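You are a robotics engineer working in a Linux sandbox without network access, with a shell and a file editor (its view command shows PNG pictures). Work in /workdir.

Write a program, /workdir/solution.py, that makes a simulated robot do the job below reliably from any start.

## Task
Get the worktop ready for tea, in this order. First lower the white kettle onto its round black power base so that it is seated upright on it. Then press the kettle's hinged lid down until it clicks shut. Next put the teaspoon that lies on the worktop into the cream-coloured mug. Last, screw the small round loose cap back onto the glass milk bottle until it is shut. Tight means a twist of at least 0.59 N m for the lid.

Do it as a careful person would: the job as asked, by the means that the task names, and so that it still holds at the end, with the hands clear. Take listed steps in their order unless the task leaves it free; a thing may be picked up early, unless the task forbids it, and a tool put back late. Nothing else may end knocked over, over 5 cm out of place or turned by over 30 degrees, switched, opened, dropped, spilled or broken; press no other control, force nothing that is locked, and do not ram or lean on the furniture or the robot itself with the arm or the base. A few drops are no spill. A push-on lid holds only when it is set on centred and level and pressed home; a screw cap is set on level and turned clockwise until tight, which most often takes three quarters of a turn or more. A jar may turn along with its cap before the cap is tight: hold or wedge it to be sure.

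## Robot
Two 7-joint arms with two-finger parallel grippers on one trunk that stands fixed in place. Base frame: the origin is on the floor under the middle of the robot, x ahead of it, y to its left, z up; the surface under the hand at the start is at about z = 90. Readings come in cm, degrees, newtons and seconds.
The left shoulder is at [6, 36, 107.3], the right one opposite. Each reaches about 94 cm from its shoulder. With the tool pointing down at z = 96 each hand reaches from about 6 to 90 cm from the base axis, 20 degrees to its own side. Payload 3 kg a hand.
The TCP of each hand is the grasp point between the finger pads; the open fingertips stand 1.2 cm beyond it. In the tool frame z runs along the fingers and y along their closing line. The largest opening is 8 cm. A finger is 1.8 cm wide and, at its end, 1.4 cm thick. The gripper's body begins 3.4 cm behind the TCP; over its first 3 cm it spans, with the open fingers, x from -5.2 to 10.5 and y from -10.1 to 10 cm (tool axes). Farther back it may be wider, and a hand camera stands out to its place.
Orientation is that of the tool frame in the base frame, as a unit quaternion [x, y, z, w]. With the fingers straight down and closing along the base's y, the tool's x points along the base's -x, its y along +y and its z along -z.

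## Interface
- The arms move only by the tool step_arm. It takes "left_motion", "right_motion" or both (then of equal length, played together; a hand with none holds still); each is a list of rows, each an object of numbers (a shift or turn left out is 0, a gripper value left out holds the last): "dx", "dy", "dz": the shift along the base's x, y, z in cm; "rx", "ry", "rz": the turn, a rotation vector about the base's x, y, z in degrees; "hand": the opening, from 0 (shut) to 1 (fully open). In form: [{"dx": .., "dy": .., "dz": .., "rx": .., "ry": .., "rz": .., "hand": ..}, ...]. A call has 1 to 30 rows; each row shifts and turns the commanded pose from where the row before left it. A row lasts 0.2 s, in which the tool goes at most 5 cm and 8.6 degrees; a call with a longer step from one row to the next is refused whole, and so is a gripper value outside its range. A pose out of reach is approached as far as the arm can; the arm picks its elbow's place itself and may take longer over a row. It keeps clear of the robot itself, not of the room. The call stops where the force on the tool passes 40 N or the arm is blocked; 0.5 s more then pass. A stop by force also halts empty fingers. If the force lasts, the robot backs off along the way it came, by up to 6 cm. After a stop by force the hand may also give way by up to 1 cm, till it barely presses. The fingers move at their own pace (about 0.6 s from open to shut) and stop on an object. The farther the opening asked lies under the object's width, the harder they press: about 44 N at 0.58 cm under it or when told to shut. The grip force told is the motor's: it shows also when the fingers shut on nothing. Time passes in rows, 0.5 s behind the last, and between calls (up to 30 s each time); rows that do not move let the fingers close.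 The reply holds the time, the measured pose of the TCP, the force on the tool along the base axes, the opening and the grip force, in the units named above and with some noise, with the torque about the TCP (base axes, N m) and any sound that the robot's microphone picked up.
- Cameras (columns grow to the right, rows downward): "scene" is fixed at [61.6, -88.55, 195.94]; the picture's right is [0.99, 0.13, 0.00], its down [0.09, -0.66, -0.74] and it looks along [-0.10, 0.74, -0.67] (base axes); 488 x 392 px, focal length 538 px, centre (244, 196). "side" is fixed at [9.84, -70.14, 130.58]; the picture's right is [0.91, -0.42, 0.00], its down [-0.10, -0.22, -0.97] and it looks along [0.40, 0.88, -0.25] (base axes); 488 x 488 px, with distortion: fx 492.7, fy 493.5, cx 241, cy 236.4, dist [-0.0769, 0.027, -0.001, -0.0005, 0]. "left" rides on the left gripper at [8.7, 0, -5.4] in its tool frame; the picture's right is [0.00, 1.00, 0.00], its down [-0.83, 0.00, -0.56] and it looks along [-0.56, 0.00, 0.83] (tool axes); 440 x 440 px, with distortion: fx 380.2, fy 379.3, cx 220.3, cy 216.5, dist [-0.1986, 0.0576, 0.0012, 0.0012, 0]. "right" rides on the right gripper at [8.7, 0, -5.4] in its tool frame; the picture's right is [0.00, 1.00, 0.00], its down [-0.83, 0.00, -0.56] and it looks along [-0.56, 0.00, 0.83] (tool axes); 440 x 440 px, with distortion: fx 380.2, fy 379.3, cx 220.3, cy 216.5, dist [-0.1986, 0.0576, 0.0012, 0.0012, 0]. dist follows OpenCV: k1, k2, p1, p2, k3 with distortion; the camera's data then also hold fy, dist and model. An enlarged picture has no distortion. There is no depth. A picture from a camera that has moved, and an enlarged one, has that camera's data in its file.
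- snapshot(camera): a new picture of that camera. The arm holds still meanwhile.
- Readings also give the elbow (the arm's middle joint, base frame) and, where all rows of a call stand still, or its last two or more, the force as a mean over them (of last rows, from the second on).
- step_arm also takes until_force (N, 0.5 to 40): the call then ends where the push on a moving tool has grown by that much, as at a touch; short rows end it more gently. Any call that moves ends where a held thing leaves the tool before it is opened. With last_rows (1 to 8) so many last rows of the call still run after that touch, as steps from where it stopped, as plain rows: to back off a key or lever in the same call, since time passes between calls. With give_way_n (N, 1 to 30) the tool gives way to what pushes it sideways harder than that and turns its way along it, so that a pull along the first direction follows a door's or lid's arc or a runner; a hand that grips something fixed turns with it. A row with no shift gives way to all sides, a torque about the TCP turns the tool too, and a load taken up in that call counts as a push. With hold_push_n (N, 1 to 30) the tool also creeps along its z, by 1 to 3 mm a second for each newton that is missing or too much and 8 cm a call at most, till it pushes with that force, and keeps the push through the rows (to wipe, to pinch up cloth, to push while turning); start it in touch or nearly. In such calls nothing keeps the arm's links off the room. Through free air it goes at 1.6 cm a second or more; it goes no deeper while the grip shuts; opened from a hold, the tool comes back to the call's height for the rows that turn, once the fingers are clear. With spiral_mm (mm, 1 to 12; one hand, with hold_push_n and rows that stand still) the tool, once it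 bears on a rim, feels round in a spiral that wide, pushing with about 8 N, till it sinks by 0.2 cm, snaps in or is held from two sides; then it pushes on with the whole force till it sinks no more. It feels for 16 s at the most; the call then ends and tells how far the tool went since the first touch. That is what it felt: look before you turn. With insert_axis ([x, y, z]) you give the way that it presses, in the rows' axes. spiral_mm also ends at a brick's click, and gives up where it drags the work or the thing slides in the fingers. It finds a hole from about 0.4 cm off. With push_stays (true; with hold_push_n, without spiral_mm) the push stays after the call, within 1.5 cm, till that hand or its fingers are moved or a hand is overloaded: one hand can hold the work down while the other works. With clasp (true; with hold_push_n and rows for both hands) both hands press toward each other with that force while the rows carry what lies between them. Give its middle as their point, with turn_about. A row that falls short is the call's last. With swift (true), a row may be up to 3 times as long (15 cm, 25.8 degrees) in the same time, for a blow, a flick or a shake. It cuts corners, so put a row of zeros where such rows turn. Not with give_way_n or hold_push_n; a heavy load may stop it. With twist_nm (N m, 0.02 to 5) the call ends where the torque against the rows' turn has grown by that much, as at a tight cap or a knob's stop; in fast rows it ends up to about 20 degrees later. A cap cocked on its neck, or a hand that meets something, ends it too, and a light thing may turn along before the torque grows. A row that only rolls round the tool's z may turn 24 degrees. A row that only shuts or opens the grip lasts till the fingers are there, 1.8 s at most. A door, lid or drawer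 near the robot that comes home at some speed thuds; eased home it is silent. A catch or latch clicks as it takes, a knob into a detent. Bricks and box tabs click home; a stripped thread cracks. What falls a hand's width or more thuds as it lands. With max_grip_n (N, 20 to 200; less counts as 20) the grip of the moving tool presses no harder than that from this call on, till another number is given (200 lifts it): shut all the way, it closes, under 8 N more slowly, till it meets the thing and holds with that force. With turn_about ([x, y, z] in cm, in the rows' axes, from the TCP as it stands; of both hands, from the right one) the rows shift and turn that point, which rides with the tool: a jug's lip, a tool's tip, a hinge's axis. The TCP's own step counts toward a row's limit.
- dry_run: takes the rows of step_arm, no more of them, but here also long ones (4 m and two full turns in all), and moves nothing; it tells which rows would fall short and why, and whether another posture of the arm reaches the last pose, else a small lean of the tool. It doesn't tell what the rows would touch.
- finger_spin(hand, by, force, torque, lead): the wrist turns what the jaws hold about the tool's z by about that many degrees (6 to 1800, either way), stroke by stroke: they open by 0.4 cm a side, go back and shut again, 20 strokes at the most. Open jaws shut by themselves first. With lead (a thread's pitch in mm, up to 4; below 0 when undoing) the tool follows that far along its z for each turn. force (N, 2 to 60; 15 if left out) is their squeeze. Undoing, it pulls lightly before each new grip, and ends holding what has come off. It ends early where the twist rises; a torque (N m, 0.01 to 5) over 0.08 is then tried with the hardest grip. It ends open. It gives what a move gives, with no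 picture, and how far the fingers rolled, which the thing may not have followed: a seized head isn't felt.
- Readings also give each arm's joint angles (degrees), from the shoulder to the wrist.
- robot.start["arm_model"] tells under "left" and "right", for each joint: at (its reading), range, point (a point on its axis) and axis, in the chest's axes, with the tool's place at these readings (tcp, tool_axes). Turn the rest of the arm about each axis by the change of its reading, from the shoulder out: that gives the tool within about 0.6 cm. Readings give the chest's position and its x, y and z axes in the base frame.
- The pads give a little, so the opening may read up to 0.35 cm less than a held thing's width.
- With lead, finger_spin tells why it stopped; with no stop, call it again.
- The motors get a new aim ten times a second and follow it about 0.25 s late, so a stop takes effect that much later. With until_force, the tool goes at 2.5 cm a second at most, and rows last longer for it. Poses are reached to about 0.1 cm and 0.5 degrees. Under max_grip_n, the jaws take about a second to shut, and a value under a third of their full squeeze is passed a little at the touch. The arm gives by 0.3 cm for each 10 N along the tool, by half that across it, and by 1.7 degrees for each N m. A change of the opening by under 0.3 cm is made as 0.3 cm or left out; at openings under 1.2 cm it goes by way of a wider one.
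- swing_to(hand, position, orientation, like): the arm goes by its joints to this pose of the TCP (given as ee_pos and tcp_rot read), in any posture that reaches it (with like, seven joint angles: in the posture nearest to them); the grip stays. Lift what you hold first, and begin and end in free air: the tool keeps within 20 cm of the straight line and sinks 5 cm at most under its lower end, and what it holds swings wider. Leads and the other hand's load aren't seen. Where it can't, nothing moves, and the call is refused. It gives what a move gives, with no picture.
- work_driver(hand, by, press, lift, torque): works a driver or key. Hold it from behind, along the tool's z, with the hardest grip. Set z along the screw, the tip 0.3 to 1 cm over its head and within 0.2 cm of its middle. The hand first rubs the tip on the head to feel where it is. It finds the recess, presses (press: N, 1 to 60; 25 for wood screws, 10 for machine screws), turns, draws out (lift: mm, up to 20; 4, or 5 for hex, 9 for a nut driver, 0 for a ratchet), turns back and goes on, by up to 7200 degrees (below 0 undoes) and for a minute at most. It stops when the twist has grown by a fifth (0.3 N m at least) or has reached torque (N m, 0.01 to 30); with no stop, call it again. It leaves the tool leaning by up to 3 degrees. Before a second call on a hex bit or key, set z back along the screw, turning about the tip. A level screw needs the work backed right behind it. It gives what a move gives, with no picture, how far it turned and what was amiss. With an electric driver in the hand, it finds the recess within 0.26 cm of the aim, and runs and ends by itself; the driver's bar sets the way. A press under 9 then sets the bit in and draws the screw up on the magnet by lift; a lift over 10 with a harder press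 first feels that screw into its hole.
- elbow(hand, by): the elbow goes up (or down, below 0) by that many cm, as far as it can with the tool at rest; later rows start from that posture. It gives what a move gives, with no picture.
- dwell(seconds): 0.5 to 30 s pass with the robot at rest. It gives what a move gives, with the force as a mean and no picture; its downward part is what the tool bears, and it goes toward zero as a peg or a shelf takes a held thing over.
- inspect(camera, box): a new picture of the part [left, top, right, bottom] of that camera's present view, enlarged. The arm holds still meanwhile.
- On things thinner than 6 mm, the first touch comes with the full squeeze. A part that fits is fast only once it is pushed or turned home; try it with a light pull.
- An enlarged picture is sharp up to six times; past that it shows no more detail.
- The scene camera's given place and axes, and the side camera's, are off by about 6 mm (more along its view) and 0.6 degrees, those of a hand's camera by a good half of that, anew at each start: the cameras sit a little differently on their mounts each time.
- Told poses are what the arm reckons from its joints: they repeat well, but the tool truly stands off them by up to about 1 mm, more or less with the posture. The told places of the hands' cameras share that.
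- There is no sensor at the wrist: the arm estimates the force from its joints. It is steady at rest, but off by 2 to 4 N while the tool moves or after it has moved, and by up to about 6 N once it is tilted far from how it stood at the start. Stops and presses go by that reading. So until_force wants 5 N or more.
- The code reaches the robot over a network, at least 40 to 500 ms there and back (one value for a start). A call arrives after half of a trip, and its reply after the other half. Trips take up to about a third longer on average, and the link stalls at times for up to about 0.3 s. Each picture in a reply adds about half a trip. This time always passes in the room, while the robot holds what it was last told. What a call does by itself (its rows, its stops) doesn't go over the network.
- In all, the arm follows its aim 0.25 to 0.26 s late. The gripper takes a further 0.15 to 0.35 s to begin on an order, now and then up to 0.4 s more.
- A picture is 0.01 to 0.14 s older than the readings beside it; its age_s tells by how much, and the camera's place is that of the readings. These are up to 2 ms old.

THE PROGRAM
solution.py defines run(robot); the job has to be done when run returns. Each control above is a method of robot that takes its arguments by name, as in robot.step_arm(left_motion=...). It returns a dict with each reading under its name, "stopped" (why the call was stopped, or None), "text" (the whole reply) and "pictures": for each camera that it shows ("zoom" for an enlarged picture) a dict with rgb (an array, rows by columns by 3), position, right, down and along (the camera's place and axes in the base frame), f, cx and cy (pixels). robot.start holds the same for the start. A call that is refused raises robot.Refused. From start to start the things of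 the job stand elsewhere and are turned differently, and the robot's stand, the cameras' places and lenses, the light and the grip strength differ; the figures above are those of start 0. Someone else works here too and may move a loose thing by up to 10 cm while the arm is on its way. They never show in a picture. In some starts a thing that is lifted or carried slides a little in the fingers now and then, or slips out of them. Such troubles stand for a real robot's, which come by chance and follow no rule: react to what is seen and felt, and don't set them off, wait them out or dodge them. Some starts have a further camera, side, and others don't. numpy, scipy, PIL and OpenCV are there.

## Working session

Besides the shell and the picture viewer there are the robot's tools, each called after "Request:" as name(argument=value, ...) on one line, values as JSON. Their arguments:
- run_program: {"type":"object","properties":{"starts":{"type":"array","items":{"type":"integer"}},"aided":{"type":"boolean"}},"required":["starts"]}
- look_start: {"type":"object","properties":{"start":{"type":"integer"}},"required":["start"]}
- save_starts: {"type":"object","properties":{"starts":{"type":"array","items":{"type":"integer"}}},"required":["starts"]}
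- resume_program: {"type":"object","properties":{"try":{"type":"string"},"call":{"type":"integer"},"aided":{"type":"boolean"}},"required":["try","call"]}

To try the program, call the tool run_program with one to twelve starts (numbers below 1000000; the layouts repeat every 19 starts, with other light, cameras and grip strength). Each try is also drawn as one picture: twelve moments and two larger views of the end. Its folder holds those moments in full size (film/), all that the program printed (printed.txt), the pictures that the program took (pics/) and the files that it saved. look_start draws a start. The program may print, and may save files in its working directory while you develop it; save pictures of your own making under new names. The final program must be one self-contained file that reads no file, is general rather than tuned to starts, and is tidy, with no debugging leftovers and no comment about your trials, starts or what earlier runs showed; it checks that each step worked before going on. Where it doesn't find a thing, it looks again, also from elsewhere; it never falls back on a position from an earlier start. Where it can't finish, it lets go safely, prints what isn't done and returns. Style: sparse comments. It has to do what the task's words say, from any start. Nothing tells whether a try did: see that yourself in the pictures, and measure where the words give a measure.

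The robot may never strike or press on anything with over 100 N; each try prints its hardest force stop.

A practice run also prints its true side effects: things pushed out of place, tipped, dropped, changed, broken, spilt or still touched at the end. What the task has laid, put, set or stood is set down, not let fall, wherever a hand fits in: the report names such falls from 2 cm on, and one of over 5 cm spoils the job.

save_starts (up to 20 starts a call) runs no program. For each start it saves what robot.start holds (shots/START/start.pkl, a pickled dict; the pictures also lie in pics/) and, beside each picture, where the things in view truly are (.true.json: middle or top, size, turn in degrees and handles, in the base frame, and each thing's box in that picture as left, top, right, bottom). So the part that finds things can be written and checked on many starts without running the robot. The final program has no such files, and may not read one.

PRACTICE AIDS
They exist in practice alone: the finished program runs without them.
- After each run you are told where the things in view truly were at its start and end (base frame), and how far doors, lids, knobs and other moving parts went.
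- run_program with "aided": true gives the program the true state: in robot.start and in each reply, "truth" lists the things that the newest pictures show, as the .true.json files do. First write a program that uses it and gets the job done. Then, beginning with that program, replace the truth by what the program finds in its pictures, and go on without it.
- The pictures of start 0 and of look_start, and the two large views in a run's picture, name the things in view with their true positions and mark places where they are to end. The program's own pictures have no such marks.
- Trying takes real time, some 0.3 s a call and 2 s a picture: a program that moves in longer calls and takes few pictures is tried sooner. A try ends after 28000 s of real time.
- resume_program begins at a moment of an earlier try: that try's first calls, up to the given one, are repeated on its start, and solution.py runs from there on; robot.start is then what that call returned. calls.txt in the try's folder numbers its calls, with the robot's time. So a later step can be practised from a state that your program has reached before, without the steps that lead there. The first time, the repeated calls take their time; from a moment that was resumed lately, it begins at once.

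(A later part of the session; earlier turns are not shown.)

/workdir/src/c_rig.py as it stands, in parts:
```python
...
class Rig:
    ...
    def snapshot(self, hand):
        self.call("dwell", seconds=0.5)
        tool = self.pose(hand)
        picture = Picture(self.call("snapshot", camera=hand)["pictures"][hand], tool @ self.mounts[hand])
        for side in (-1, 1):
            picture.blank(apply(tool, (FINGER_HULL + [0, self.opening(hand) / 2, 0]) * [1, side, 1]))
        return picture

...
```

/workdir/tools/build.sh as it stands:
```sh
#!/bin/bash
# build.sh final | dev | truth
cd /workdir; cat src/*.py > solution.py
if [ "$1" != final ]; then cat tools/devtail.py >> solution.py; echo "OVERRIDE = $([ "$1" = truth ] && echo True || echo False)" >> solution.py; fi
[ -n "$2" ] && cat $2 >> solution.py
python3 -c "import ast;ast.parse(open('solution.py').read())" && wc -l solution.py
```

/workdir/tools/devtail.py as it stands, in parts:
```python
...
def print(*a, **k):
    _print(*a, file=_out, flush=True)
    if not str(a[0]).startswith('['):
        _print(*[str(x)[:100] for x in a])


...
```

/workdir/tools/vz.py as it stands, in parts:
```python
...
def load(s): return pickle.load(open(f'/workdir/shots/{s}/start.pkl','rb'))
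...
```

View /workdir/viz/t.png

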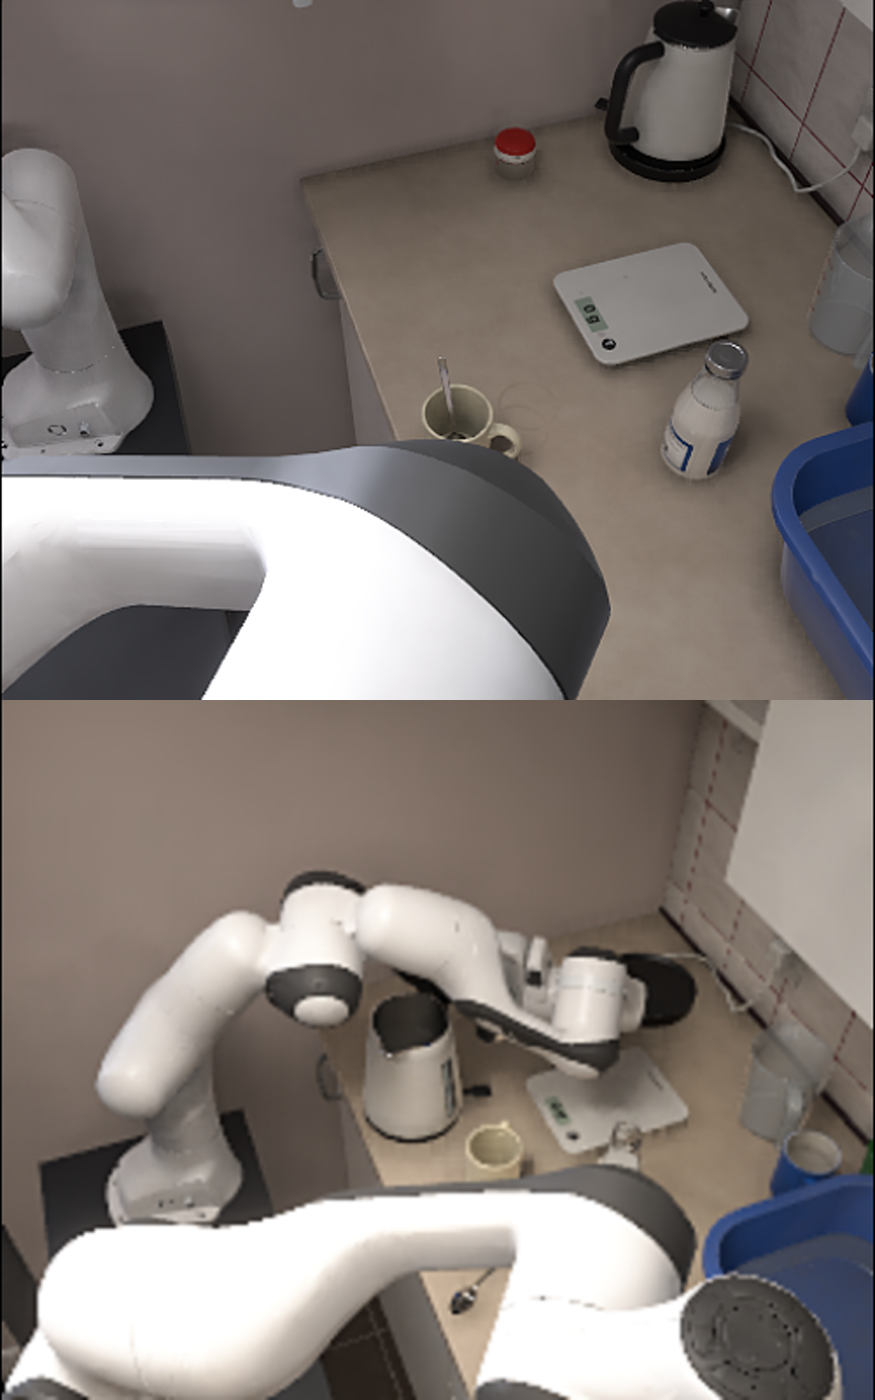

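```bash
cd /workdir && cat > solution.py <<'E'
def run(robot):
    print(robot.start["text"][:1500])
    robot.snapshot(camera="scene")
    try:
        robot.snapshot(camera="side")
    except robot.Refused:
        pass
E
```

```text
(no output)
```

Request:
resume_program(try="066_start2075", call=41)

```text
start 2075: the program ran to its end; ended at 77 s after 2 calls; force stops 0; side effects: none; picture: runs/067_start2075/film.png
truly, at the start (base frame, cm): kettle middle [43.1, 32.4, 99.8], turned 38.0 degrees; kettle base top [89.4, 36.2, 91.7], turned -23.0 degrees; kettle lid middle [44.7, 33.8, 115.6], turned to 81.8 degrees (shut 0.0, open 82.0); teaspoon middle [39.8, -8.1, 90.7], turned -150.0 degrees; mug middle [48.3, 7.7, 94.7], turned 50.0 degrees; glass milk bottle middle [61.2, -4.5, 99.4], turned -58.0 degrees
truly, at the end (base frame, cm): kettle middle [43.4, 27.7, 99.8], turned 47.0 degrees; kettle base top [89.4, 36.2, 91.7], turned -23.0 degrees; kettle lid middle [44.9, 29.3, 115.6], turned to 81.8 degrees (shut 0.0, open 82.0); teaspoon middle [39.8, -8.1, 90.7], turned -150.0 degrees; mug middle [48.3, 7.7, 94.7], turned 50.0 degrees; glass milk bottle middle [61.2, -4.5, 99.4], turned -58.0 degrees
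truly, parts that move: kettle lid turns from 0 (shut) to 82 (open) degrees: 81.8 at the start, 81.7 to 81.8 on the way, 81.8 at the end; kitchen scale tare button slides from 0 (shut) to 2 (open) mm: -0 at the start, -0 to -0 on the way, -0 at the end; kettle switch turns from 0 (shut) to 14 (open) degrees: 0 at the start, 0 to 0 on the way, 0 at the end; dial turns from 0 (shut) to 355 (open) degrees: 0 at the start, 0 to 0 on the way, 0 at the end
t: 76.6
left_ee_pos: [41.25, 29.74, 138.06]
left_tcp_rot: [0.087, 0.994, -0.004, 0.06]
left_force: [-2.0, 1.3, 0.7]
left_wrist_torque: [-0.02, -0.29, -0.14]
left_gripper_width: 4.59
left_finger_force: 0.1
left_joint angles: [9.5, -32.0, 0.4, 105.1, 0.1, 100.0, -0.2]
left_elbow: [-3.71, 37.62, 138.51]
right_ee_pos: [33.46, -59.01, 138.08]
right_tcp_rot: [0.342, 0.938, -0.021, 0.058]
right_force: [1.2, -0.2, 1.0]
right_wrist_torque: [0.06, 0.18, -0.04]
right_gripper_width: 7.99
right_finger_force: 0.1
right_joint angles: [-38.3, -32.1, -1.0, 105.2, -0.6, 99.8, 0.8]
right_elbow: [-1.79, -29.99, 138.39]
chest position: [-0.0, -0.01, 107.29]
chest axes: [[1.0, 0.0001, 0.0], [-0.0001, 1.0, 0.0], [0.0, 0.0, 1.0]]
```

```bash
cd /workdir; ls -d runs/* | tail -2; ls runs/067*/pics
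```

```text
runs/066_start2086
runs/067_start2075
054_scene.json
054_scene.png
055_side.json
055_side.png
```

Request:
resume_program(try="066_start2075", call=70)

```text
start 2075: the program ran to its end; ended at 143 s after 2 calls; force stops 0; side effects: none; picture: runs/068_start2075/film.png
truly, at the start (base frame, cm): kettle middle [43.1, 32.4, 99.8], turned 38.0 degrees; kettle base top [89.4, 36.2, 91.7], turned -23.0 degrees; kettle lid middle [44.7, 33.8, 115.6], turned to 81.8 degrees (shut 0.0, open 82.0); teaspoon middle [39.8, -8.1, 90.7], turned -150.0 degrees; mug middle [48.3, 7.7, 94.7], turned 50.0 degrees; glass milk bottle middle [61.2, -4.5, 99.4], turned -58.0 degrees
truly, at the end (base frame, cm): kettle middle [43.4, 27.7, 99.8], turned 47.0 degrees; kettle base top [89.4, 36.2, 91.7], turned -23.0 degrees; kettle lid middle [44.9, 29.3, 115.6], turned to 81.8 degrees (shut 0.0, open 82.0); teaspoon middle [39.8, -8.1, 90.7], turned -150.0 degrees; mug middle [48.3, 7.7, 94.7], turned 50.0 degrees; glass milk bottle middle [61.2, -4.5, 99.4], turned -58.0 degrees; kettle switch middle [52.1, 22.9, 92.2], turned to 0.0 degrees (shut 0.0, open 14.0); kitchen scale tare button middle [61.9, 9.5, 91.9], slid to -0.0 (shut 0.0, open 0.2); kitchen scale middle [70.5, 15.0, 90.9], turned -90.0 degrees; dial middle [64.0, 48.0, 94.8], turned to 0.0 degrees (shut 0.0, open 355.0); kitchen timer middle [64.0, 48.0, 91.7], turned -75.0 degrees; kettle base middle [89.4, 36.2, 91.1], turned -3.0 degrees
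truly, parts that move: kettle lid turns from 0 (shut) to 82 (open) degrees: 81.8 at the start, 81.8 to 81.8 on the way, 81.8 at the end; kettle switch turns from 0 (shut) to 14 (open) degrees: 0 at the start, 0 to 0 on the way, 0 at the end; left crockery cupboard door turns from 0 (shut) to 108 (open) degrees: 0 at the start, 0 to 0 on the way, 0 at the end; kitchen scale tare button slides from 0 (shut) to 2 (open) mm: -0 at the start, -0 to -0 on the way, -0 at the end; dial turns from 0 (shut) to 355 (open) degrees: 0 at the start, 0 to 0 on the way, 0 at the end
t: 142.6
left_ee_pos: [55.3, 25.29, 111.48]
left_tcp_rot: [-0.606, -0.437, 0.27, 0.608]
left_force: [2.9, 1.2, 3.3]
left_wrist_torque: [-0.01, -0.3, 0.23]
left_gripper_width: 4.59
left_finger_force: 0.1
left_joint angles: [-129.8, -61.6, 122.5, 57.7, -12.2, 149.9, -138.5]
left_elbow: [30.49, 17.52, 118.41]
right_ee_pos: [33.56, -58.93, 138.06]
right_tcp_rot: [0.342, 0.938, -0.022, 0.055]
right_force: [-0.5, 1.3, 0.4]
right_wrist_torque: [-0.15, -0.05, -0.12]
right_gripper_width: 7.99
right_finger_force: 0.1
right_joint angles: [-38.7, -31.9, -0.6, 104.9, -0.6, 100.2, 0.6]
right_elbow: [-1.59, -29.99, 138.49]
chest position: [0.02, -0.0, 107.29]
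chest axes: [[1.0, 0.0001, -0.0001], [-0.0001, 1.0, 0.0], [0.0001, 0.0, 1.0]]
```

```bash
cd /workdir && cp old/final_066.py solution.py; ls runs/068*/pics; python3 - <<'E'
import cv2,glob,numpy as np
fs=sorted(glob.glob('runs/068*/pics/*_scene.png'))[-1:]+sorted(glob.glob('runs/068*/pics/*_side.png'))[-1:]
cv2.imwrite('viz/t.png',np.hstack([cv2.resize(cv2.imread(f),(700,700*cv2.imread(f).shape[0]//488),interpolation=cv2.INTER_CUBIC)[:562] for f in fs]))
E
```

```text
093_scene.json
093_scene.png
094_side.json
094_side.png
```

View /workdir/viz/t.png

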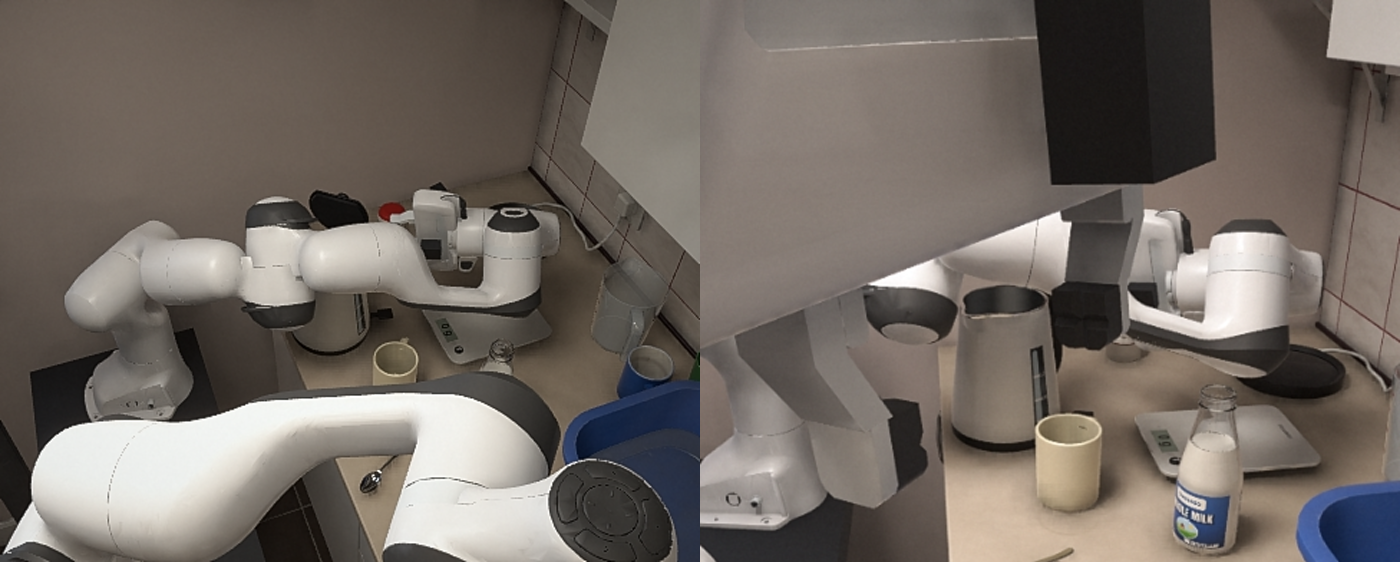

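```bash
cd /workdir && tools/build.sh final && cmp solution.py old/final_066.py
```

```text
2018 solution.py
```

Request:
run_program(starts=[2087,2088,2089,2090,2091,2092,2093])

```text
start 2087: the program ran to its end; ended at 562 s after 308 calls; force stops 0; side effects: none; picture: runs/069_start2087/film.png
truly, at the start (base frame, cm): kettle middle [44.4, 37.1, 99.8], turned 43.0 degrees; kettle base top [83.7, 36.5, 91.7], turned 176.0 degrees; kettle lid middle [45.9, 38.7, 115.6], turned to 81.8 degrees (shut 0.0, open 82.0); teaspoon middle [42.4, -10.1, 90.7], turned 4.0 degrees; mug middle [39.8, 4.0, 94.7], turned -152.0 degrees; glass milk bottle middle [65.9, -9.5, 99.4], turned -168.0 degrees
truly, at the end (base frame, cm): kettle middle [83.6, 33.4, 101.4], turned -89.0 degrees; kettle base top [83.7, 36.5, 91.7], turned 176.0 degrees; kettle lid middle [83.6, 36.2, 111.5], turned to -0.0 degrees (shut 0.0, open 82.0); teaspoon middle [40.8, 2.9, 97.0], turned 77.0 degrees; mug middle [39.8, 4.0, 94.7], turned -152.0 degrees; glass milk bottle middle [65.7, -10.4, 99.4], turned -169.0 degrees
truly, parts that move: kettle lid turns from 0 (shut) to 82 (open) degrees: 81.8 at the start, -0 to 82 on the way, -0 at the end; kettle switch turns from 0 (shut) to 14 (open) degrees: 0 at the start, 0 to 0 on the way, 0 at the end; dial turns from 0 (shut) to 355 (open) degrees: 0 at the start, 0 to 0 on the way, 0 at the end; kitchen scale tare button slides from 0 (shut) to 2 (open) mm: -0 at the start, -0 to -0 on the way, -0 at the end; left crockery cupboard door turns from 0 (shut) to 108 (open) degrees: 0 at the start, 0 to 0 on the way, 0 at the end; top drawer slides from 0 (shut) to 475 (open) mm: 0 at the start, 0 to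 0 on the way, 0 at the end; second drawer slides from 0 (shut) to 475 (open) mm: 0 at the start, 0 to 0 on the way, 0 at the end
All done.

start 2088: the program ran to its end; ended at 658 s after 368 calls; force stops 0; side effects: none; picture: runs/069_start2088/film.png
truly, at the start (base frame, cm): kettle middle [43.4, 36.3, 99.8], turned -4.0 degrees; kettle base top [94.5, 41.4, 91.7], turned 133.0 degrees; kettle lid middle [45.6, 36.2, 115.6], turned to 81.8 degrees (shut 0.0, open 82.0); teaspoon middle [44.8, -7.4, 90.7], turned 48.0 degrees; mug middle [46.3, 6.6, 94.7], turned 77.0 degrees; glass milk bottle middle [69.9, -4.6, 99.4], turned -118.0 degrees
truly, at the end (base frame, cm): kettle middle [94.6, 38.7, 101.4], turned -84.0 degrees; kettle base top [94.5, 41.4, 91.7], turned 133.0 degrees; kettle lid middle [94.4, 41.5, 111.5], turned to -0.0 degrees (shut 0.0, open 82.0); teaspoon middle [44.2, 3.5, 97.1], turned 41.0 degrees; mug middle [46.3, 6.6, 94.7], turned 77.0 degrees; glass milk bottle middle [70.9, -4.0, 99.4], turned -125.0 degrees
truly, parts that move: kettle lid turns from 0 (shut) to 82 (open) degrees: 81.8 at the start, -0 to 82 on the way, -0 at the end; kettle switch turns from 0 (shut) to 14 (open) degrees: 0 at the start, 0 to 0 on the way, 0 at the end; dial turns from 0 (shut) to 355 (open) degrees: 0 at the start, 0 to 0 on the way, 0 at the end; kitchen scale tare button slides from 0 (shut) to 2 (open) mm: -0 at the start, -0 to -0 on the way, -0 at the end; left crockery cupboard door turns from 0 (shut) to 108 (open) degrees: 0 at the start, 0 to 0 on the way, 0 at the end; top drawer slides from 0 (shut) to 475 (open) mm: 0 at the start, 0 to 0 on the way, 0 at the end; second drawer slides from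 0 (shut) to 475 (open) mm: 0 at the start, 0 to 0 on the way, 0 at the end; third drawer slides from 0 (shut) to 475 (open) mm: 0 at the start, 0 to 0 on the way, 0 at the end
return_bottle: the bottle slid in the fingers
All done.

start 2089: the program ran to its end; ended at 417 s after 246 calls; force stops 0; side effects: none; picture: runs/069_start2089/film.png
truly, at the start (base frame, cm): kettle middle [49.7, 35.4, 99.8], turned -90.0 degrees; kettle base top [95.4, 52.1, 91.7], turned 37.0 degrees; kettle lid middle [49.8, 33.2, 115.6], turned to 81.8 degrees (shut 0.0, open 82.0); teaspoon middle [72.3, 2.1, 90.7], turned 45.0 degrees; mug middle [64.9, 36.1, 94.7], turned 97.0 degrees; glass milk bottle middle [45.1, 8.0, 99.4], turned 86.0 degrees
truly, at the end (base frame, cm): kettle middle [97.0, 48.8, 102.0], turned -87.0 degrees; kettle lid middle [97.8, 51.8, 112.0], turned to -0.0 degrees (shut 0.0, open 82.0); teaspoon middle [64.2, 32.5, 97.0], turned 62.0 degrees; mug middle [64.9, 36.0, 94.7], turned 96.0 degrees; glass milk bottle middle [45.1, 8.0, 99.4], turned 86.0 degrees; lid middle [45.1, 8.0, 108.6], turned 15.0 degrees
truly, parts that move: kettle lid turns from 0 (shut) to 82 (open) degrees: 81.8 at the start, -0 to 82 on the way, -0 at the end; kettle switch turns from 0 (shut) to 14 (open) degrees: 0 at the start, 0 to 0 on the way, 0 at the end; dial turns from 0 (shut) to 355 (open) degrees: 0 at the start, 0 to 0 on the way, 0 at the end; kitchen scale tare button slides from 0 (shut) to 2 (open) mm: -0 at the start, -0 to -0 on the way, -0 at the end; top drawer slides from 0 (shut) to 475 (open) mm: 0 at the start, 0 to 0 on the way, 0 at the end; second drawer slides from 0 (shut) to 475 (open) mm: 0 at the start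, 0 to 0 on the way, 0 at the end
Not done: get the cord out from under the kettle

start 2090: the program ran to its end; ended at 973 s after 481 calls; force stops 0; side effects: none; picture: runs/069_start2090/film.png
truly, at the start (base frame, cm): kettle middle [48.3, 34.6, 99.8], turned 114.0 degrees; kettle base top [85.2, 36.8, 91.7], turned 149.0 degrees; kettle lid middle [47.4, 36.5, 115.6], turned to 81.8 degrees (shut 0.0, open 82.0); teaspoon middle [44.7, -17.2, 90.7], turned -94.0 degrees; mug middle [41.9, 8.4, 94.7], turned -83.0 degrees; glass milk bottle middle [71.6, 1.5, 99.4], turned 88.0 degrees; crockery cupboard light button middle [83.4, -3.0, 140.6], slid to -0.0 (shut 0.0, open 0.2); kettle switch middle [56.2, 40.6, 92.2], turned to 0.0 degrees (shut 0.0, open 14.0); dial middle [69.0, 48.0, 94.8], turned to 0.0 degrees (shut 0.0, open 355.0); kitchen timer middle [69.0, 48.0, 91.7], turned -75.0 degrees
truly, at the end (base frame, cm): kettle middle [86.1, 34.0, 101.4], turned -74.0 degrees; kettle base top [85.2, 36.8, 91.7], turned 149.0 degrees; kettle lid middle [85.3, 36.7, 111.5], turned to -0.0 degrees (shut 0.0, open 82.0); teaspoon middle [41.2, 11.3, 96.5], turned -28.0 degrees; mug middle [41.9, 8.4, 94.7], turned -83.0 degrees; glass milk bottle middle [71.7, 1.3, 99.4], turned 86.0 degrees
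truly, parts that move: kettle lid turns from 0 (shut) to 82 (open) degrees: 81.8 at the start, -0 to 82 on the way, -0 at the end; crockery cupboard light button slides from 0 (shut) to 2 (open) mm: -0 at the start, -0 to -0 on the way, -0 at the end; kettle switch turns from 0 (shut) to 14 (open) degrees: 0 at the start, 0 to 0 on the way, 0 at the end; dial turns from 0 (shut) to 355 (open) degrees: 0 at the start, 0 to 0 on the way, 0 at the end; kitchen scale tare button slides from 0 (shut) to 2 (open) mm: -0 at the start, -0 to -0 on the way, -0 at the end; top drawer slides from 0 (shut) to 475 (open) mm: 0 at the start, 0 to 0 on the way, 0 at the end; second drawer slides from 0 (shut) to 475 (open) mm: 0 at the start, 0 to 0 on the way, 0 at the end; left crockery cupboard door turns from 0 (shut) to 108 (open) degrees: 0 at the start, 0 to 0 on the way, 0 at the end
put_spoon: the spoon does not come free
put_spoon: the right hand does not hold the spoon
cap_bottle: the bottle slid in the fingers
return_bottle: the bottle slid in the fingers
All done.

start 2091: the program ran to its end; ended at 635 s after 338 calls; force stops 0; side effects: none; picture: runs/069_start2091/film.png
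truly, at the start (base frame, cm): kettle middle [52.7, 31.8, 99.8], turned 100.0 degrees; kettle base top [97.9, 49.1, 91.7], turned -25.0 degrees; kettle lid middle [52.3, 33.9, 115.6], turned to 81.8 degrees (shut 0.0, open 82.0); teaspoon middle [47.6, -24.5, 90.7], turned 154.0 degrees; mug middle [62.2, 1.0, 94.7], turned -101.0 degrees; glass milk bottle middle [75.0, -2.8, 99.4], turned -171.0 degrees; lid middle [55.0, -12.0, 90.6], turned -90.0 degrees
truly, at the end (base frame, cm): kettle middle [97.5, 46.1, 101.4], turned -100.0 degrees; kettle base top [97.9, 49.1, 91.7], turned -25.0 degrees; kettle lid middle [98.0, 48.9, 111.5], turned to -0.0 degrees (shut 0.0, open 82.0); teaspoon middle [63.6, 4.0, 96.8], turned -136.0 degrees; mug middle [62.2, 1.0, 94.7], turned -101.0 degrees; glass milk bottle middle [74.8, -2.9, 99.4], turned -171.0 degrees
truly, parts that move: kettle lid turns from 0 (shut) to 82 (open) degrees: 81.8 at the start, -0 to 82 on the way, -0 at the end; kettle switch turns from 0 (shut) to 14 (open) degrees: 0 at the start, 0 to 0 on the way, 0 at the end; dial turns from 0 (shut) to 355 (open) degrees: 0 at the start, 0 to 0 on the way, 0 at the end; kitchen scale tare button slides from 0 (shut) to 2 (open) mm: -0 at the start, -0 to -0 on the way, -0 at the end; top drawer slides from 0 (shut) to 475 (open) mm: 0 at the start, 0 to 0 on the way, 0 at the end; second drawer slides from 0 (shut) to 475 (open) mm: 0 at the start, 0 to 0 on the way, 0 at the end; third drawer slides from 0 (shut) to 475 (open) mm: 0 at the start, 0 to 0 on the way, 0 at the end
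All done.

start 2092: the program ran to its end; ended at 724 s after 411 calls; force stops 0; side effects: none; picture: runs/069_start2092/film.png
truly, at the start (base frame, cm): kettle middle [42.5, 33.0, 99.8], turned 3.0 degrees; kettle base top [92.0, 57.0, 91.7], turned -136.0 degrees; kettle lid middle [44.7, 33.1, 115.6], turned to 81.8 degrees (shut 0.0, open 82.0); teaspoon middle [42.9, 2.0, 90.7], turned -35.0 degrees; mug middle [37.7, 16.4, 94.7], turned -118.0 degrees; glass milk bottle middle [65.6, 6.2, 99.4], turned 92.0 degrees
truly, at the end (base frame, cm): kettle middle [92.4, 53.9, 101.4], turned -73.0 degrees; kettle base top [92.0, 57.0, 91.7], turned -136.0 degrees; kettle lid middle [91.6, 56.6, 111.5], turned to -0.0 degrees (shut 0.0, open 82.0); teaspoon middle [37.2, 19.7, 97.1], turned -43.0 degrees; mug middle [37.7, 16.4, 94.7], turned -117.0 degrees; glass milk bottle middle [65.6, 6.6, 99.4], turned 81.0 degrees; lid middle [65.6, 6.6, 108.6], turned 117.0 degrees
truly, parts that move: kettle lid turns from 0 (shut) to 82 (open) degrees: 81.8 at the start, -0 to 81.9 on the way, -0 at the end; kettle switch turns from 0 (shut) to 14 (open) degrees: 0 at the start, 0 to 0 on the way, 0 at the end; dial turns from 0 (shut) to 355 (open) degrees: 0 at the start, 0 to 0 on the way, 0 at the end; kitchen scale tare button slides from 0 (shut) to 2 (open) mm: -0 at the start, -0 to -0 on the way, -0 at the end; top drawer slides from 0 (shut) to 475 (open) mm: 0 at the start, 0 to 0 on the way, 0 at the end; left crockery cupboard door turns from 0 (shut) to 108 (open) degrees: 0 at the start, 0 to 0 on the way, 0 at the end
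cap_bottle: the bottle slid in the fingers
return_bottle: the bottle slid in the fingers
All done.

start 2093: the program ran to its end; ended at 743 s after 365 calls; force stops 0; side effects: none; picture: runs/069_start2093/film.png
truly, at the start (base frame, cm): kettle middle [51.8, 33.4, 99.8], turned 82.0 degrees; kettle base top [90.4, 42.6, 91.7], turned 175.0 degrees; kettle lid middle [52.0, 35.6, 115.6], turned to 81.8 degrees (shut 0.0, open 82.0); teaspoon middle [42.0, 3.8, 90.7], turned -53.0 degrees; mug middle [56.0, 10.2, 94.7], turned -90.0 degrees; glass milk bottle middle [73.2, -1.2, 99.4], turned -54.0 degrees
truly, at the end (base frame, cm): kettle middle [90.1, 39.3, 101.4], turned -93.0 degrees; kettle base top [90.4, 42.6, 91.7], turned 175.0 degrees; kettle lid middle [90.2, 42.1, 111.5], turned to -0.0 degrees (shut 0.0, open 82.0); teaspoon middle [56.8, 14.0, 97.0], turned -114.0 degrees; mug middle [56.0, 10.2, 94.7], turned -89.0 degrees; glass milk bottle middle [72.6, -0.9, 99.4], turned -54.0 degrees
truly, parts that move: kettle lid turns from 0 (shut) to 82 (open) degrees: 81.8 at the start, -0 to 82 on the way, -0 at the end; kettle switch turns from 0 (shut) to 14 (open) degrees: 0 at the start, 0 to 0 on the way, 0 at the end; dial turns from 0 (shut) to 355 (open) degrees: 0 at the start, 0 to 0 on the way, 0 at the end; kitchen scale tare button slides from 0 (shut) to 2 (open) mm: -0 at the start, -0 to -0 on the way, -0 at the end; top drawer slides from 0 (shut) to 475 (open) mm: 0 at the start, 0 to 0 on the way, 0 at the end; second drawer slides from 0 (shut) to 475 (open) mm: 0 at the start, 0 to 0 on the way, 0 at the end
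put_spoon: the right hand does not hold the spoon
All done.
```

```bash
cd /workdir && cmp solution.py old/final_066.py && echo same && python3 -m py_compile solution.py && echo compiled && python3 tools/ends.py viz/ends069.png 069:2087:65.7,-10.4:83.7,36.5:39.8,4 069:2088:70.9,-4:94.5,41.4:46.3,6.6 069:2089:45.1,8:95.8,51.3:64.9,36 069:2090:71.7,1.3:85.2,36.8:41.9,8.4 069:2091:74.8,-2.9:97.9,49.1:62.2,1 069:2092:65.6,6.6:92,57:37.7,16.4 069:2093:72.6,-0.9:90.4,42.6:56,10.2; ls -la viz/ends069.png; grep -nE "open\(|np\.load|pickle|imwrite|imread|truth" solution.py | head
```

```text
same
compiled
-rw-r--r-- 1 agent agent 1160895 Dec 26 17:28 viz/ends069.png
```

View /workdir/viz/ends069.png

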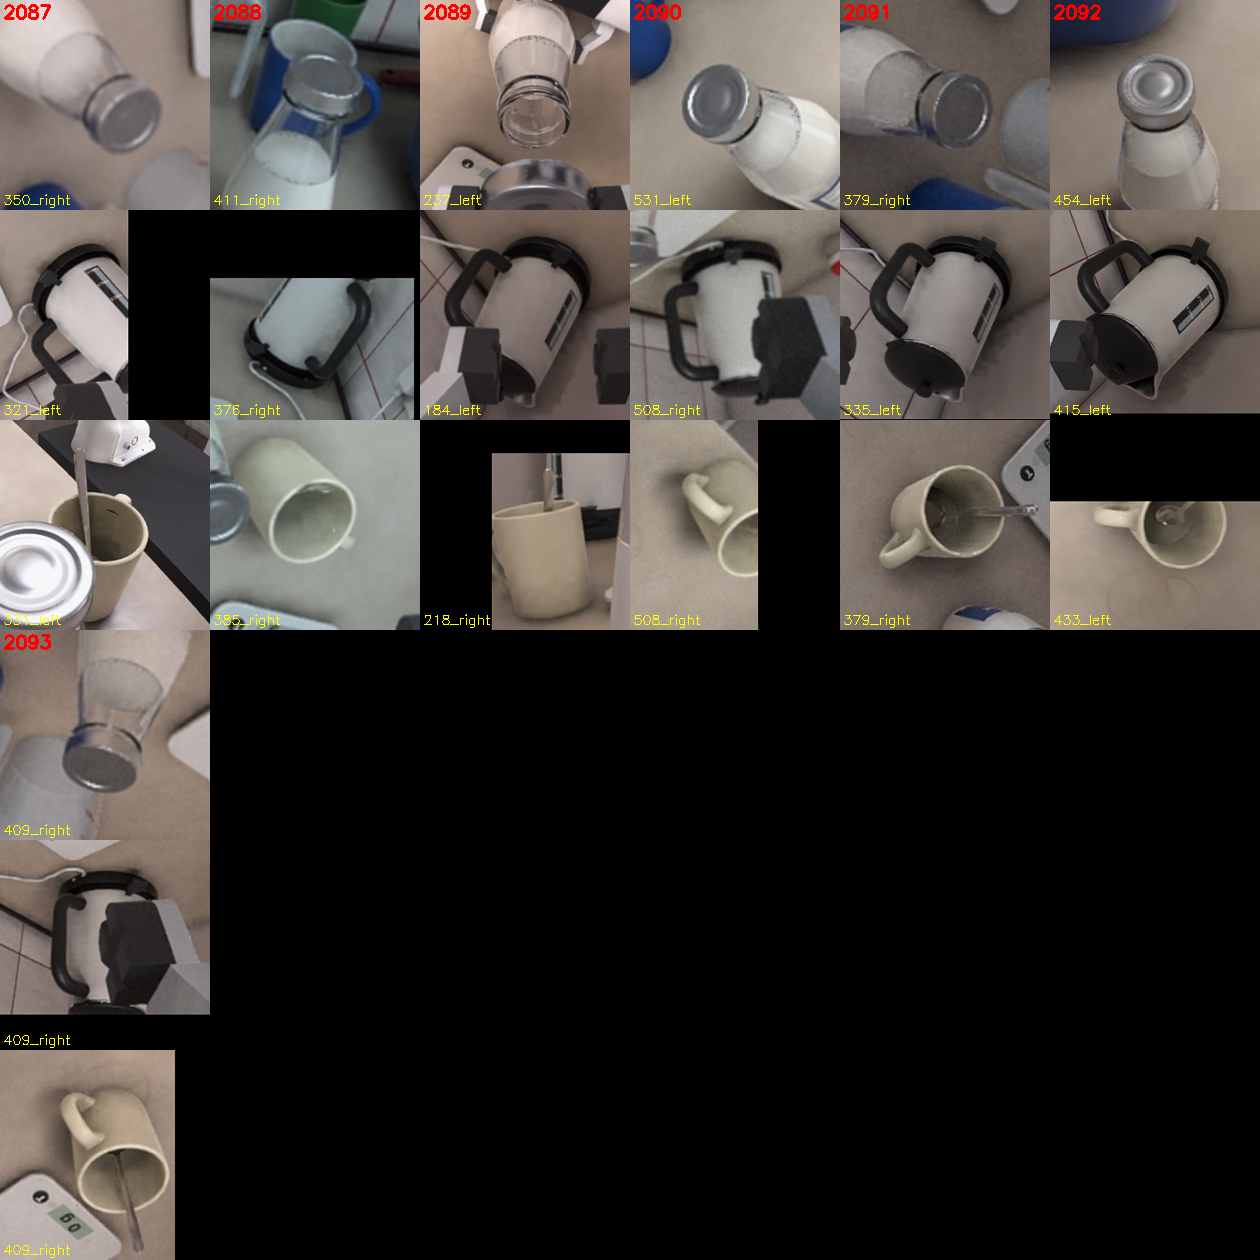

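```bash
cd /workdir && ls -d */*069* */*/*069* *069* 2>/dev/null | head -20; sed -n 1,30p tools/ends.py
```

```text
runs/064_start2069
runs/065_start2069
runs/069_start2087
runs/069_start2088
runs/069_start2089
runs/069_start2090
runs/069_start2091
runs/069_start2092
runs/069_start2093
viz/ends069.png
import sys,json,glob,re,numpy as np,cv2
# ends.py OUT run:start:bx,by:kx,ky:mx,my ...
def proj(c,p):
    d=np.array(p)-c['position']; x,y,z=d@c['right'],d@c['down'],d@c['along']
    if z<1: return None
    x/=z;y/=z;r2=x*x+y*y
    if r2>0.6: return None
    k=c.get('dist',[0]*5); g=1+k[0]*r2+k[1]*r2*r2
    return x*g*c['f']+c['cx'],y*g*c.get('fy',c['f'])+c['cy'],c['f']/z
def crop(d,p,half,last=8):
    best=None
    js=sorted(glob.glob(d+'/pics/*.json'),key=lambda f:int(f.split('/')[-1].split('_')[0]))
    for j in js[::-1][:last]:
        c=json.load(open(j)); q=proj(c,p)
        if q and 15<q[0]<425 and 15<q[1]<400:
            im=cv2.imread(j[:-4]+'png'); r=int(half*q[2])
            im=cv2.copyMakeBorder(im,300,300,300,300,0)
            u,v=int(q[0])+300,int(q[1])+300
            o=cv2.resize(im[v-r:v+r,u-r:u+r],(210,210),interpolation=cv2.INTER_CUBIC)
            cv2.putText(o,j.split('/')[-1][:-5],(3,204),0,0.45,(0,255,255),1)
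            return o
    return np.zeros((210,210,3),np.uint8)
tiles=[]
for a in sys.argv[2:]:
    run,s,b,k,m=a.split(':'); d=f'runs/{run}_start{s}'
    f=lambda t:[float(v) for v in t.split(',')]
    t=np.vstack([crop(d,f(b)+[107],6),crop(d,f(k)+[100],17,14),crop(d,f(m)+[98],9,14)])
    cv2.putText(t,s,(3,18),0,0.6,(0,0,255),2); tiles.append(t)
while len(tiles)%6: tiles.append(np.zeros_like(tiles[0]))
cv2.imwrite(sys.argv[1],np.vstack([np.hstack(tiles[i:i+6]) for i in range(0,len(tiles),6)]))
```

```bash
cd /workdir && for s in 2088 2089 2090; do echo == $s; ls runs/069_start$s runs/069_start$s/film; tail -n 12 runs/069_start$s/printed.txt; done
```

```text
== 2088
runs/069_start2088:
calls.txt
film
film.png
pics
printed.txt
solution.py

runs/069_start2088/film:
00_0s.png
01_24s.png
02_66s.png
03_100s.png
04_127s.png
05_162s.png
06_204s.png
07_255s.png
08_332s.png
09_439s.png
10_542s.png
11_658s.png
return_bottle: the bottle slid in the fingers
All done.
== 2089
runs/069_start2089:
calls.txt
film
film.png
pics
printed.txt
solution.py

runs/069_start2089/film:
00_0s.png
01_17s.png
02_50s.png
03_74s.png
04_100s.png
05_120s.png
06_158s.png
07_192s.png
08_244s.png
09_291s.png
10_359s.png
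11_417s.png
Not done: get the cord out from under the kettle
== 2090
runs/069_start2090:
calls.txt
film
film.png
pics
printed.txt
solution.py

runs/069_start2090/film:
00_0s.png
01_46s.png
02_90s.png
03_133s.png
04_170s.png
05_236s.png
06_301s.png
07_424s.png
08_526s.png
09_748s.png
10_874s.png
11_973s.png
put_spoon: the spoon does not come free
put_spoon: the right hand does not hold the spoon
cap_bottle: the bottle slid in the fingers
return_bottle: the bottle slid in the fingers
All done.
```

View /workdir/runs/069_start2088/film.png

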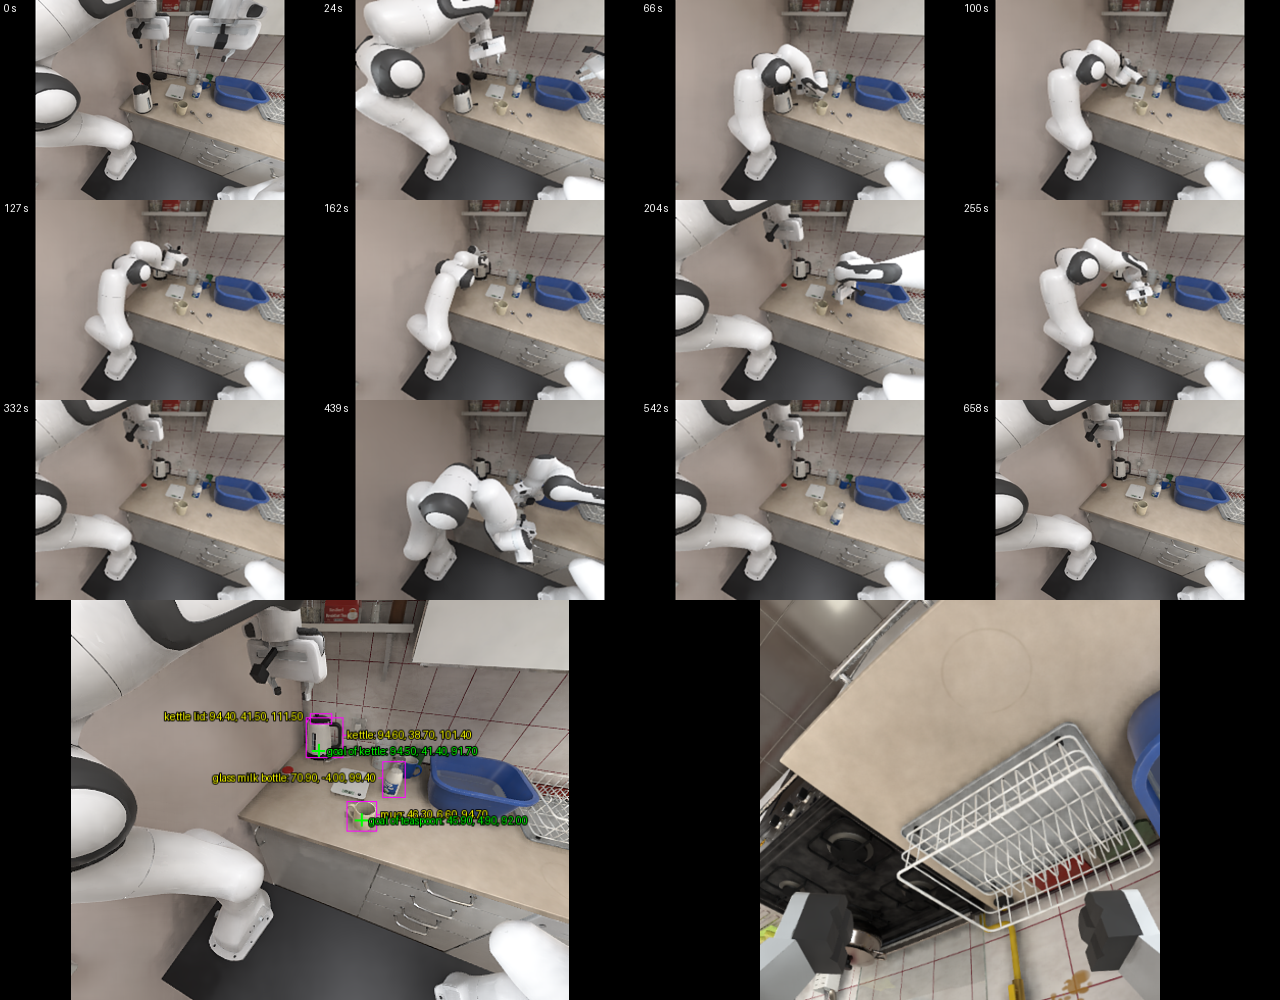

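View /workdir/runs/069_start2090/film.png

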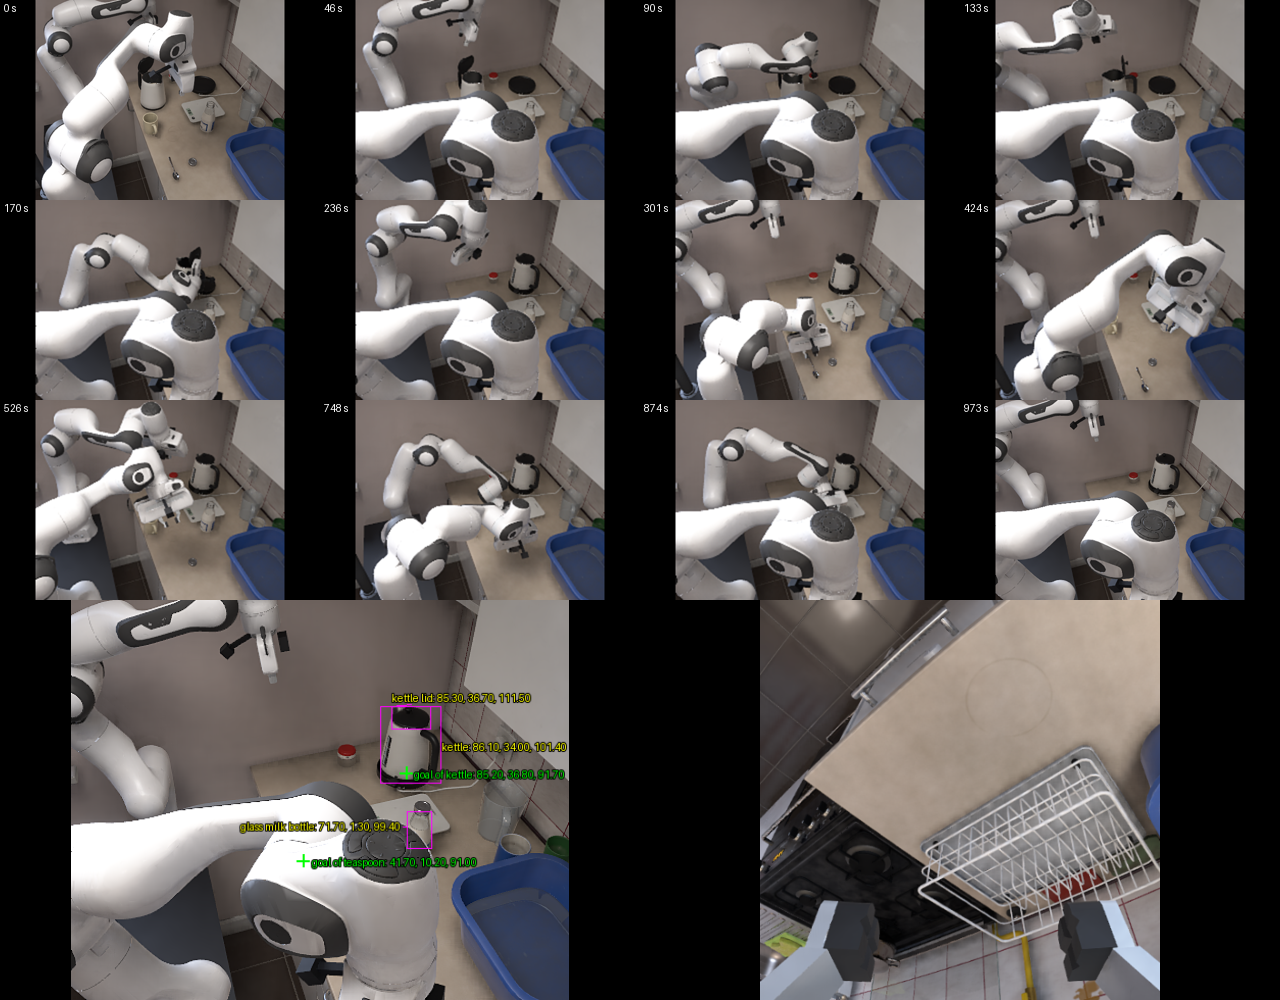

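```bash
cd /workdir && for d in runs/066_start* runs/069_start*; do echo "== $d $(cmp -s $d/solution.py solution.py && echo same || echo DIFFERENT)"; cat $d/printed.txt; done
```

```text
== runs/066_start2075 same
seat_kettle: the left hand did not get where it should: stopped in row 2 (left hand): the force on the tool changed by as much as was asked; the commanded pose now lies on the row's line, as far along as the tool got
seat_kettle: the left arm left its way: stopped (left hand): the arm was blocked (upper arm on something outside); the commanded pose is now the measured one
seat_kettle: the left arm left its way: None
All done.
== runs/066_start2076 same
All done.
== runs/066_start2077 same
cap_bottle: the bottle slid in the fingers
All done.
== runs/066_start2078 same
All done.
== runs/066_start2079 same
cap_bottle: the bottle slid in the fingers
return_bottle: the bottle slid in the fingers
All done.
== runs/066_start2080 same
All done.
== runs/066_start2081 same
All done.
== runs/066_start2082 same
cap_bottle: the bottle slid in the fingers
return_bottle: the bottle slid in the fingers
All done.
== runs/066_start2083 same
seat_kettle: the kettle is no longer where it was
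All done.
== runs/066_start2084 same
All done.
== runs/066_start2085 same
put_spoon: the spoon is no longer where it was
cap_bottle: the bottle slid in the fingers
All done.
== runs/066_start2086 same
put_spoon: the spoon does not come free
cap_bottle: the bottle slid in the fingers
cap_bottle: the bottle slid in the fingers
return_bottle: the bottle slid in the fingers
All done.
== runs/069_start2087 same
All done.
== runs/069_start2088 same
return_bottle: the bottle slid in the fingers
All done.
== runs/069_start2089 same
Not done: get the cord out from under the kettle
== runs/069_start2090 same
put_spoon: the spoon does not come free
put_spoon: the right hand does not hold the spoon
cap_bottle: the bottle slid in the fingers
return_bottle: the bottle slid in the fingers
All done.
== runs/069_start2091 same
All done.
== runs/069_start2092 same
cap_bottle: the bottle slid in the fingers
return_bottle: the bottle slid in the fingers
All done.
== runs/069_start2093 same
put_spoon: the right hand does not hold the spoon
All done.
```

```bash
cd /workdir && cat > tools/mugviews.py <<'E'
import sys,json,glob,numpy as np,cv2
def proj(c,p):
    d=np.array(p)-c['position']; x,y,z=d@c['right'],d@c['down'],d@c['along']
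    if z<1: return None
    x/=z;y/=z;r2=x*x+y*y
    if r2>0.6: return None
    k=c.get('dist',[0]*5); g=1+k[0]*r2+k[1]*r2*r2
    return x*g*c['f']+c['cx'],y*g*c.get('fy',c['f'])+c['cy'],c['f']/z
rows=[]
for s,p in (('2088',[46.3,6.6,99]),('2090',[41.9,8.4,99])):
    js=sorted(glob.glob(f'runs/069_start{s}/pics/*.json'),key=lambda f:int(f.split('/')[-1].split('_')[0]))
    t=[]
    for j in js[::-1]:
        c=json.load(open(j)); q=proj(c,p)
        if q and 40<q[0]<400 and 40<q[1]<380:
            im=cv2.copyMakeBorder(cv2.imread(j[:-4]+'png'),400,400,400,400,0); r=min(390,int(11*q[2]))
            u,v=int(q[0])+400,int(q[1])+400
            o=cv2.resize(im[v-r:v+r,u-r:u+r],(300,300),interpolation=cv2.INTER_CUBIC)
            cv2.putText(o,s+' '+j.split('/')[-1][:-5],(3,294),0,0.5,(0,255,255),1); t.append(o)
        if len(t)==4: break
    while len(t)<4: t.append(np.zeros((300,300,3),np.uint8))
    rows.append(np.hstack(t))
cv2.imwrite('viz/mugs069.png',np.vstack(rows))
E
python3 tools/mugviews.py
```

```text
(no output)
```

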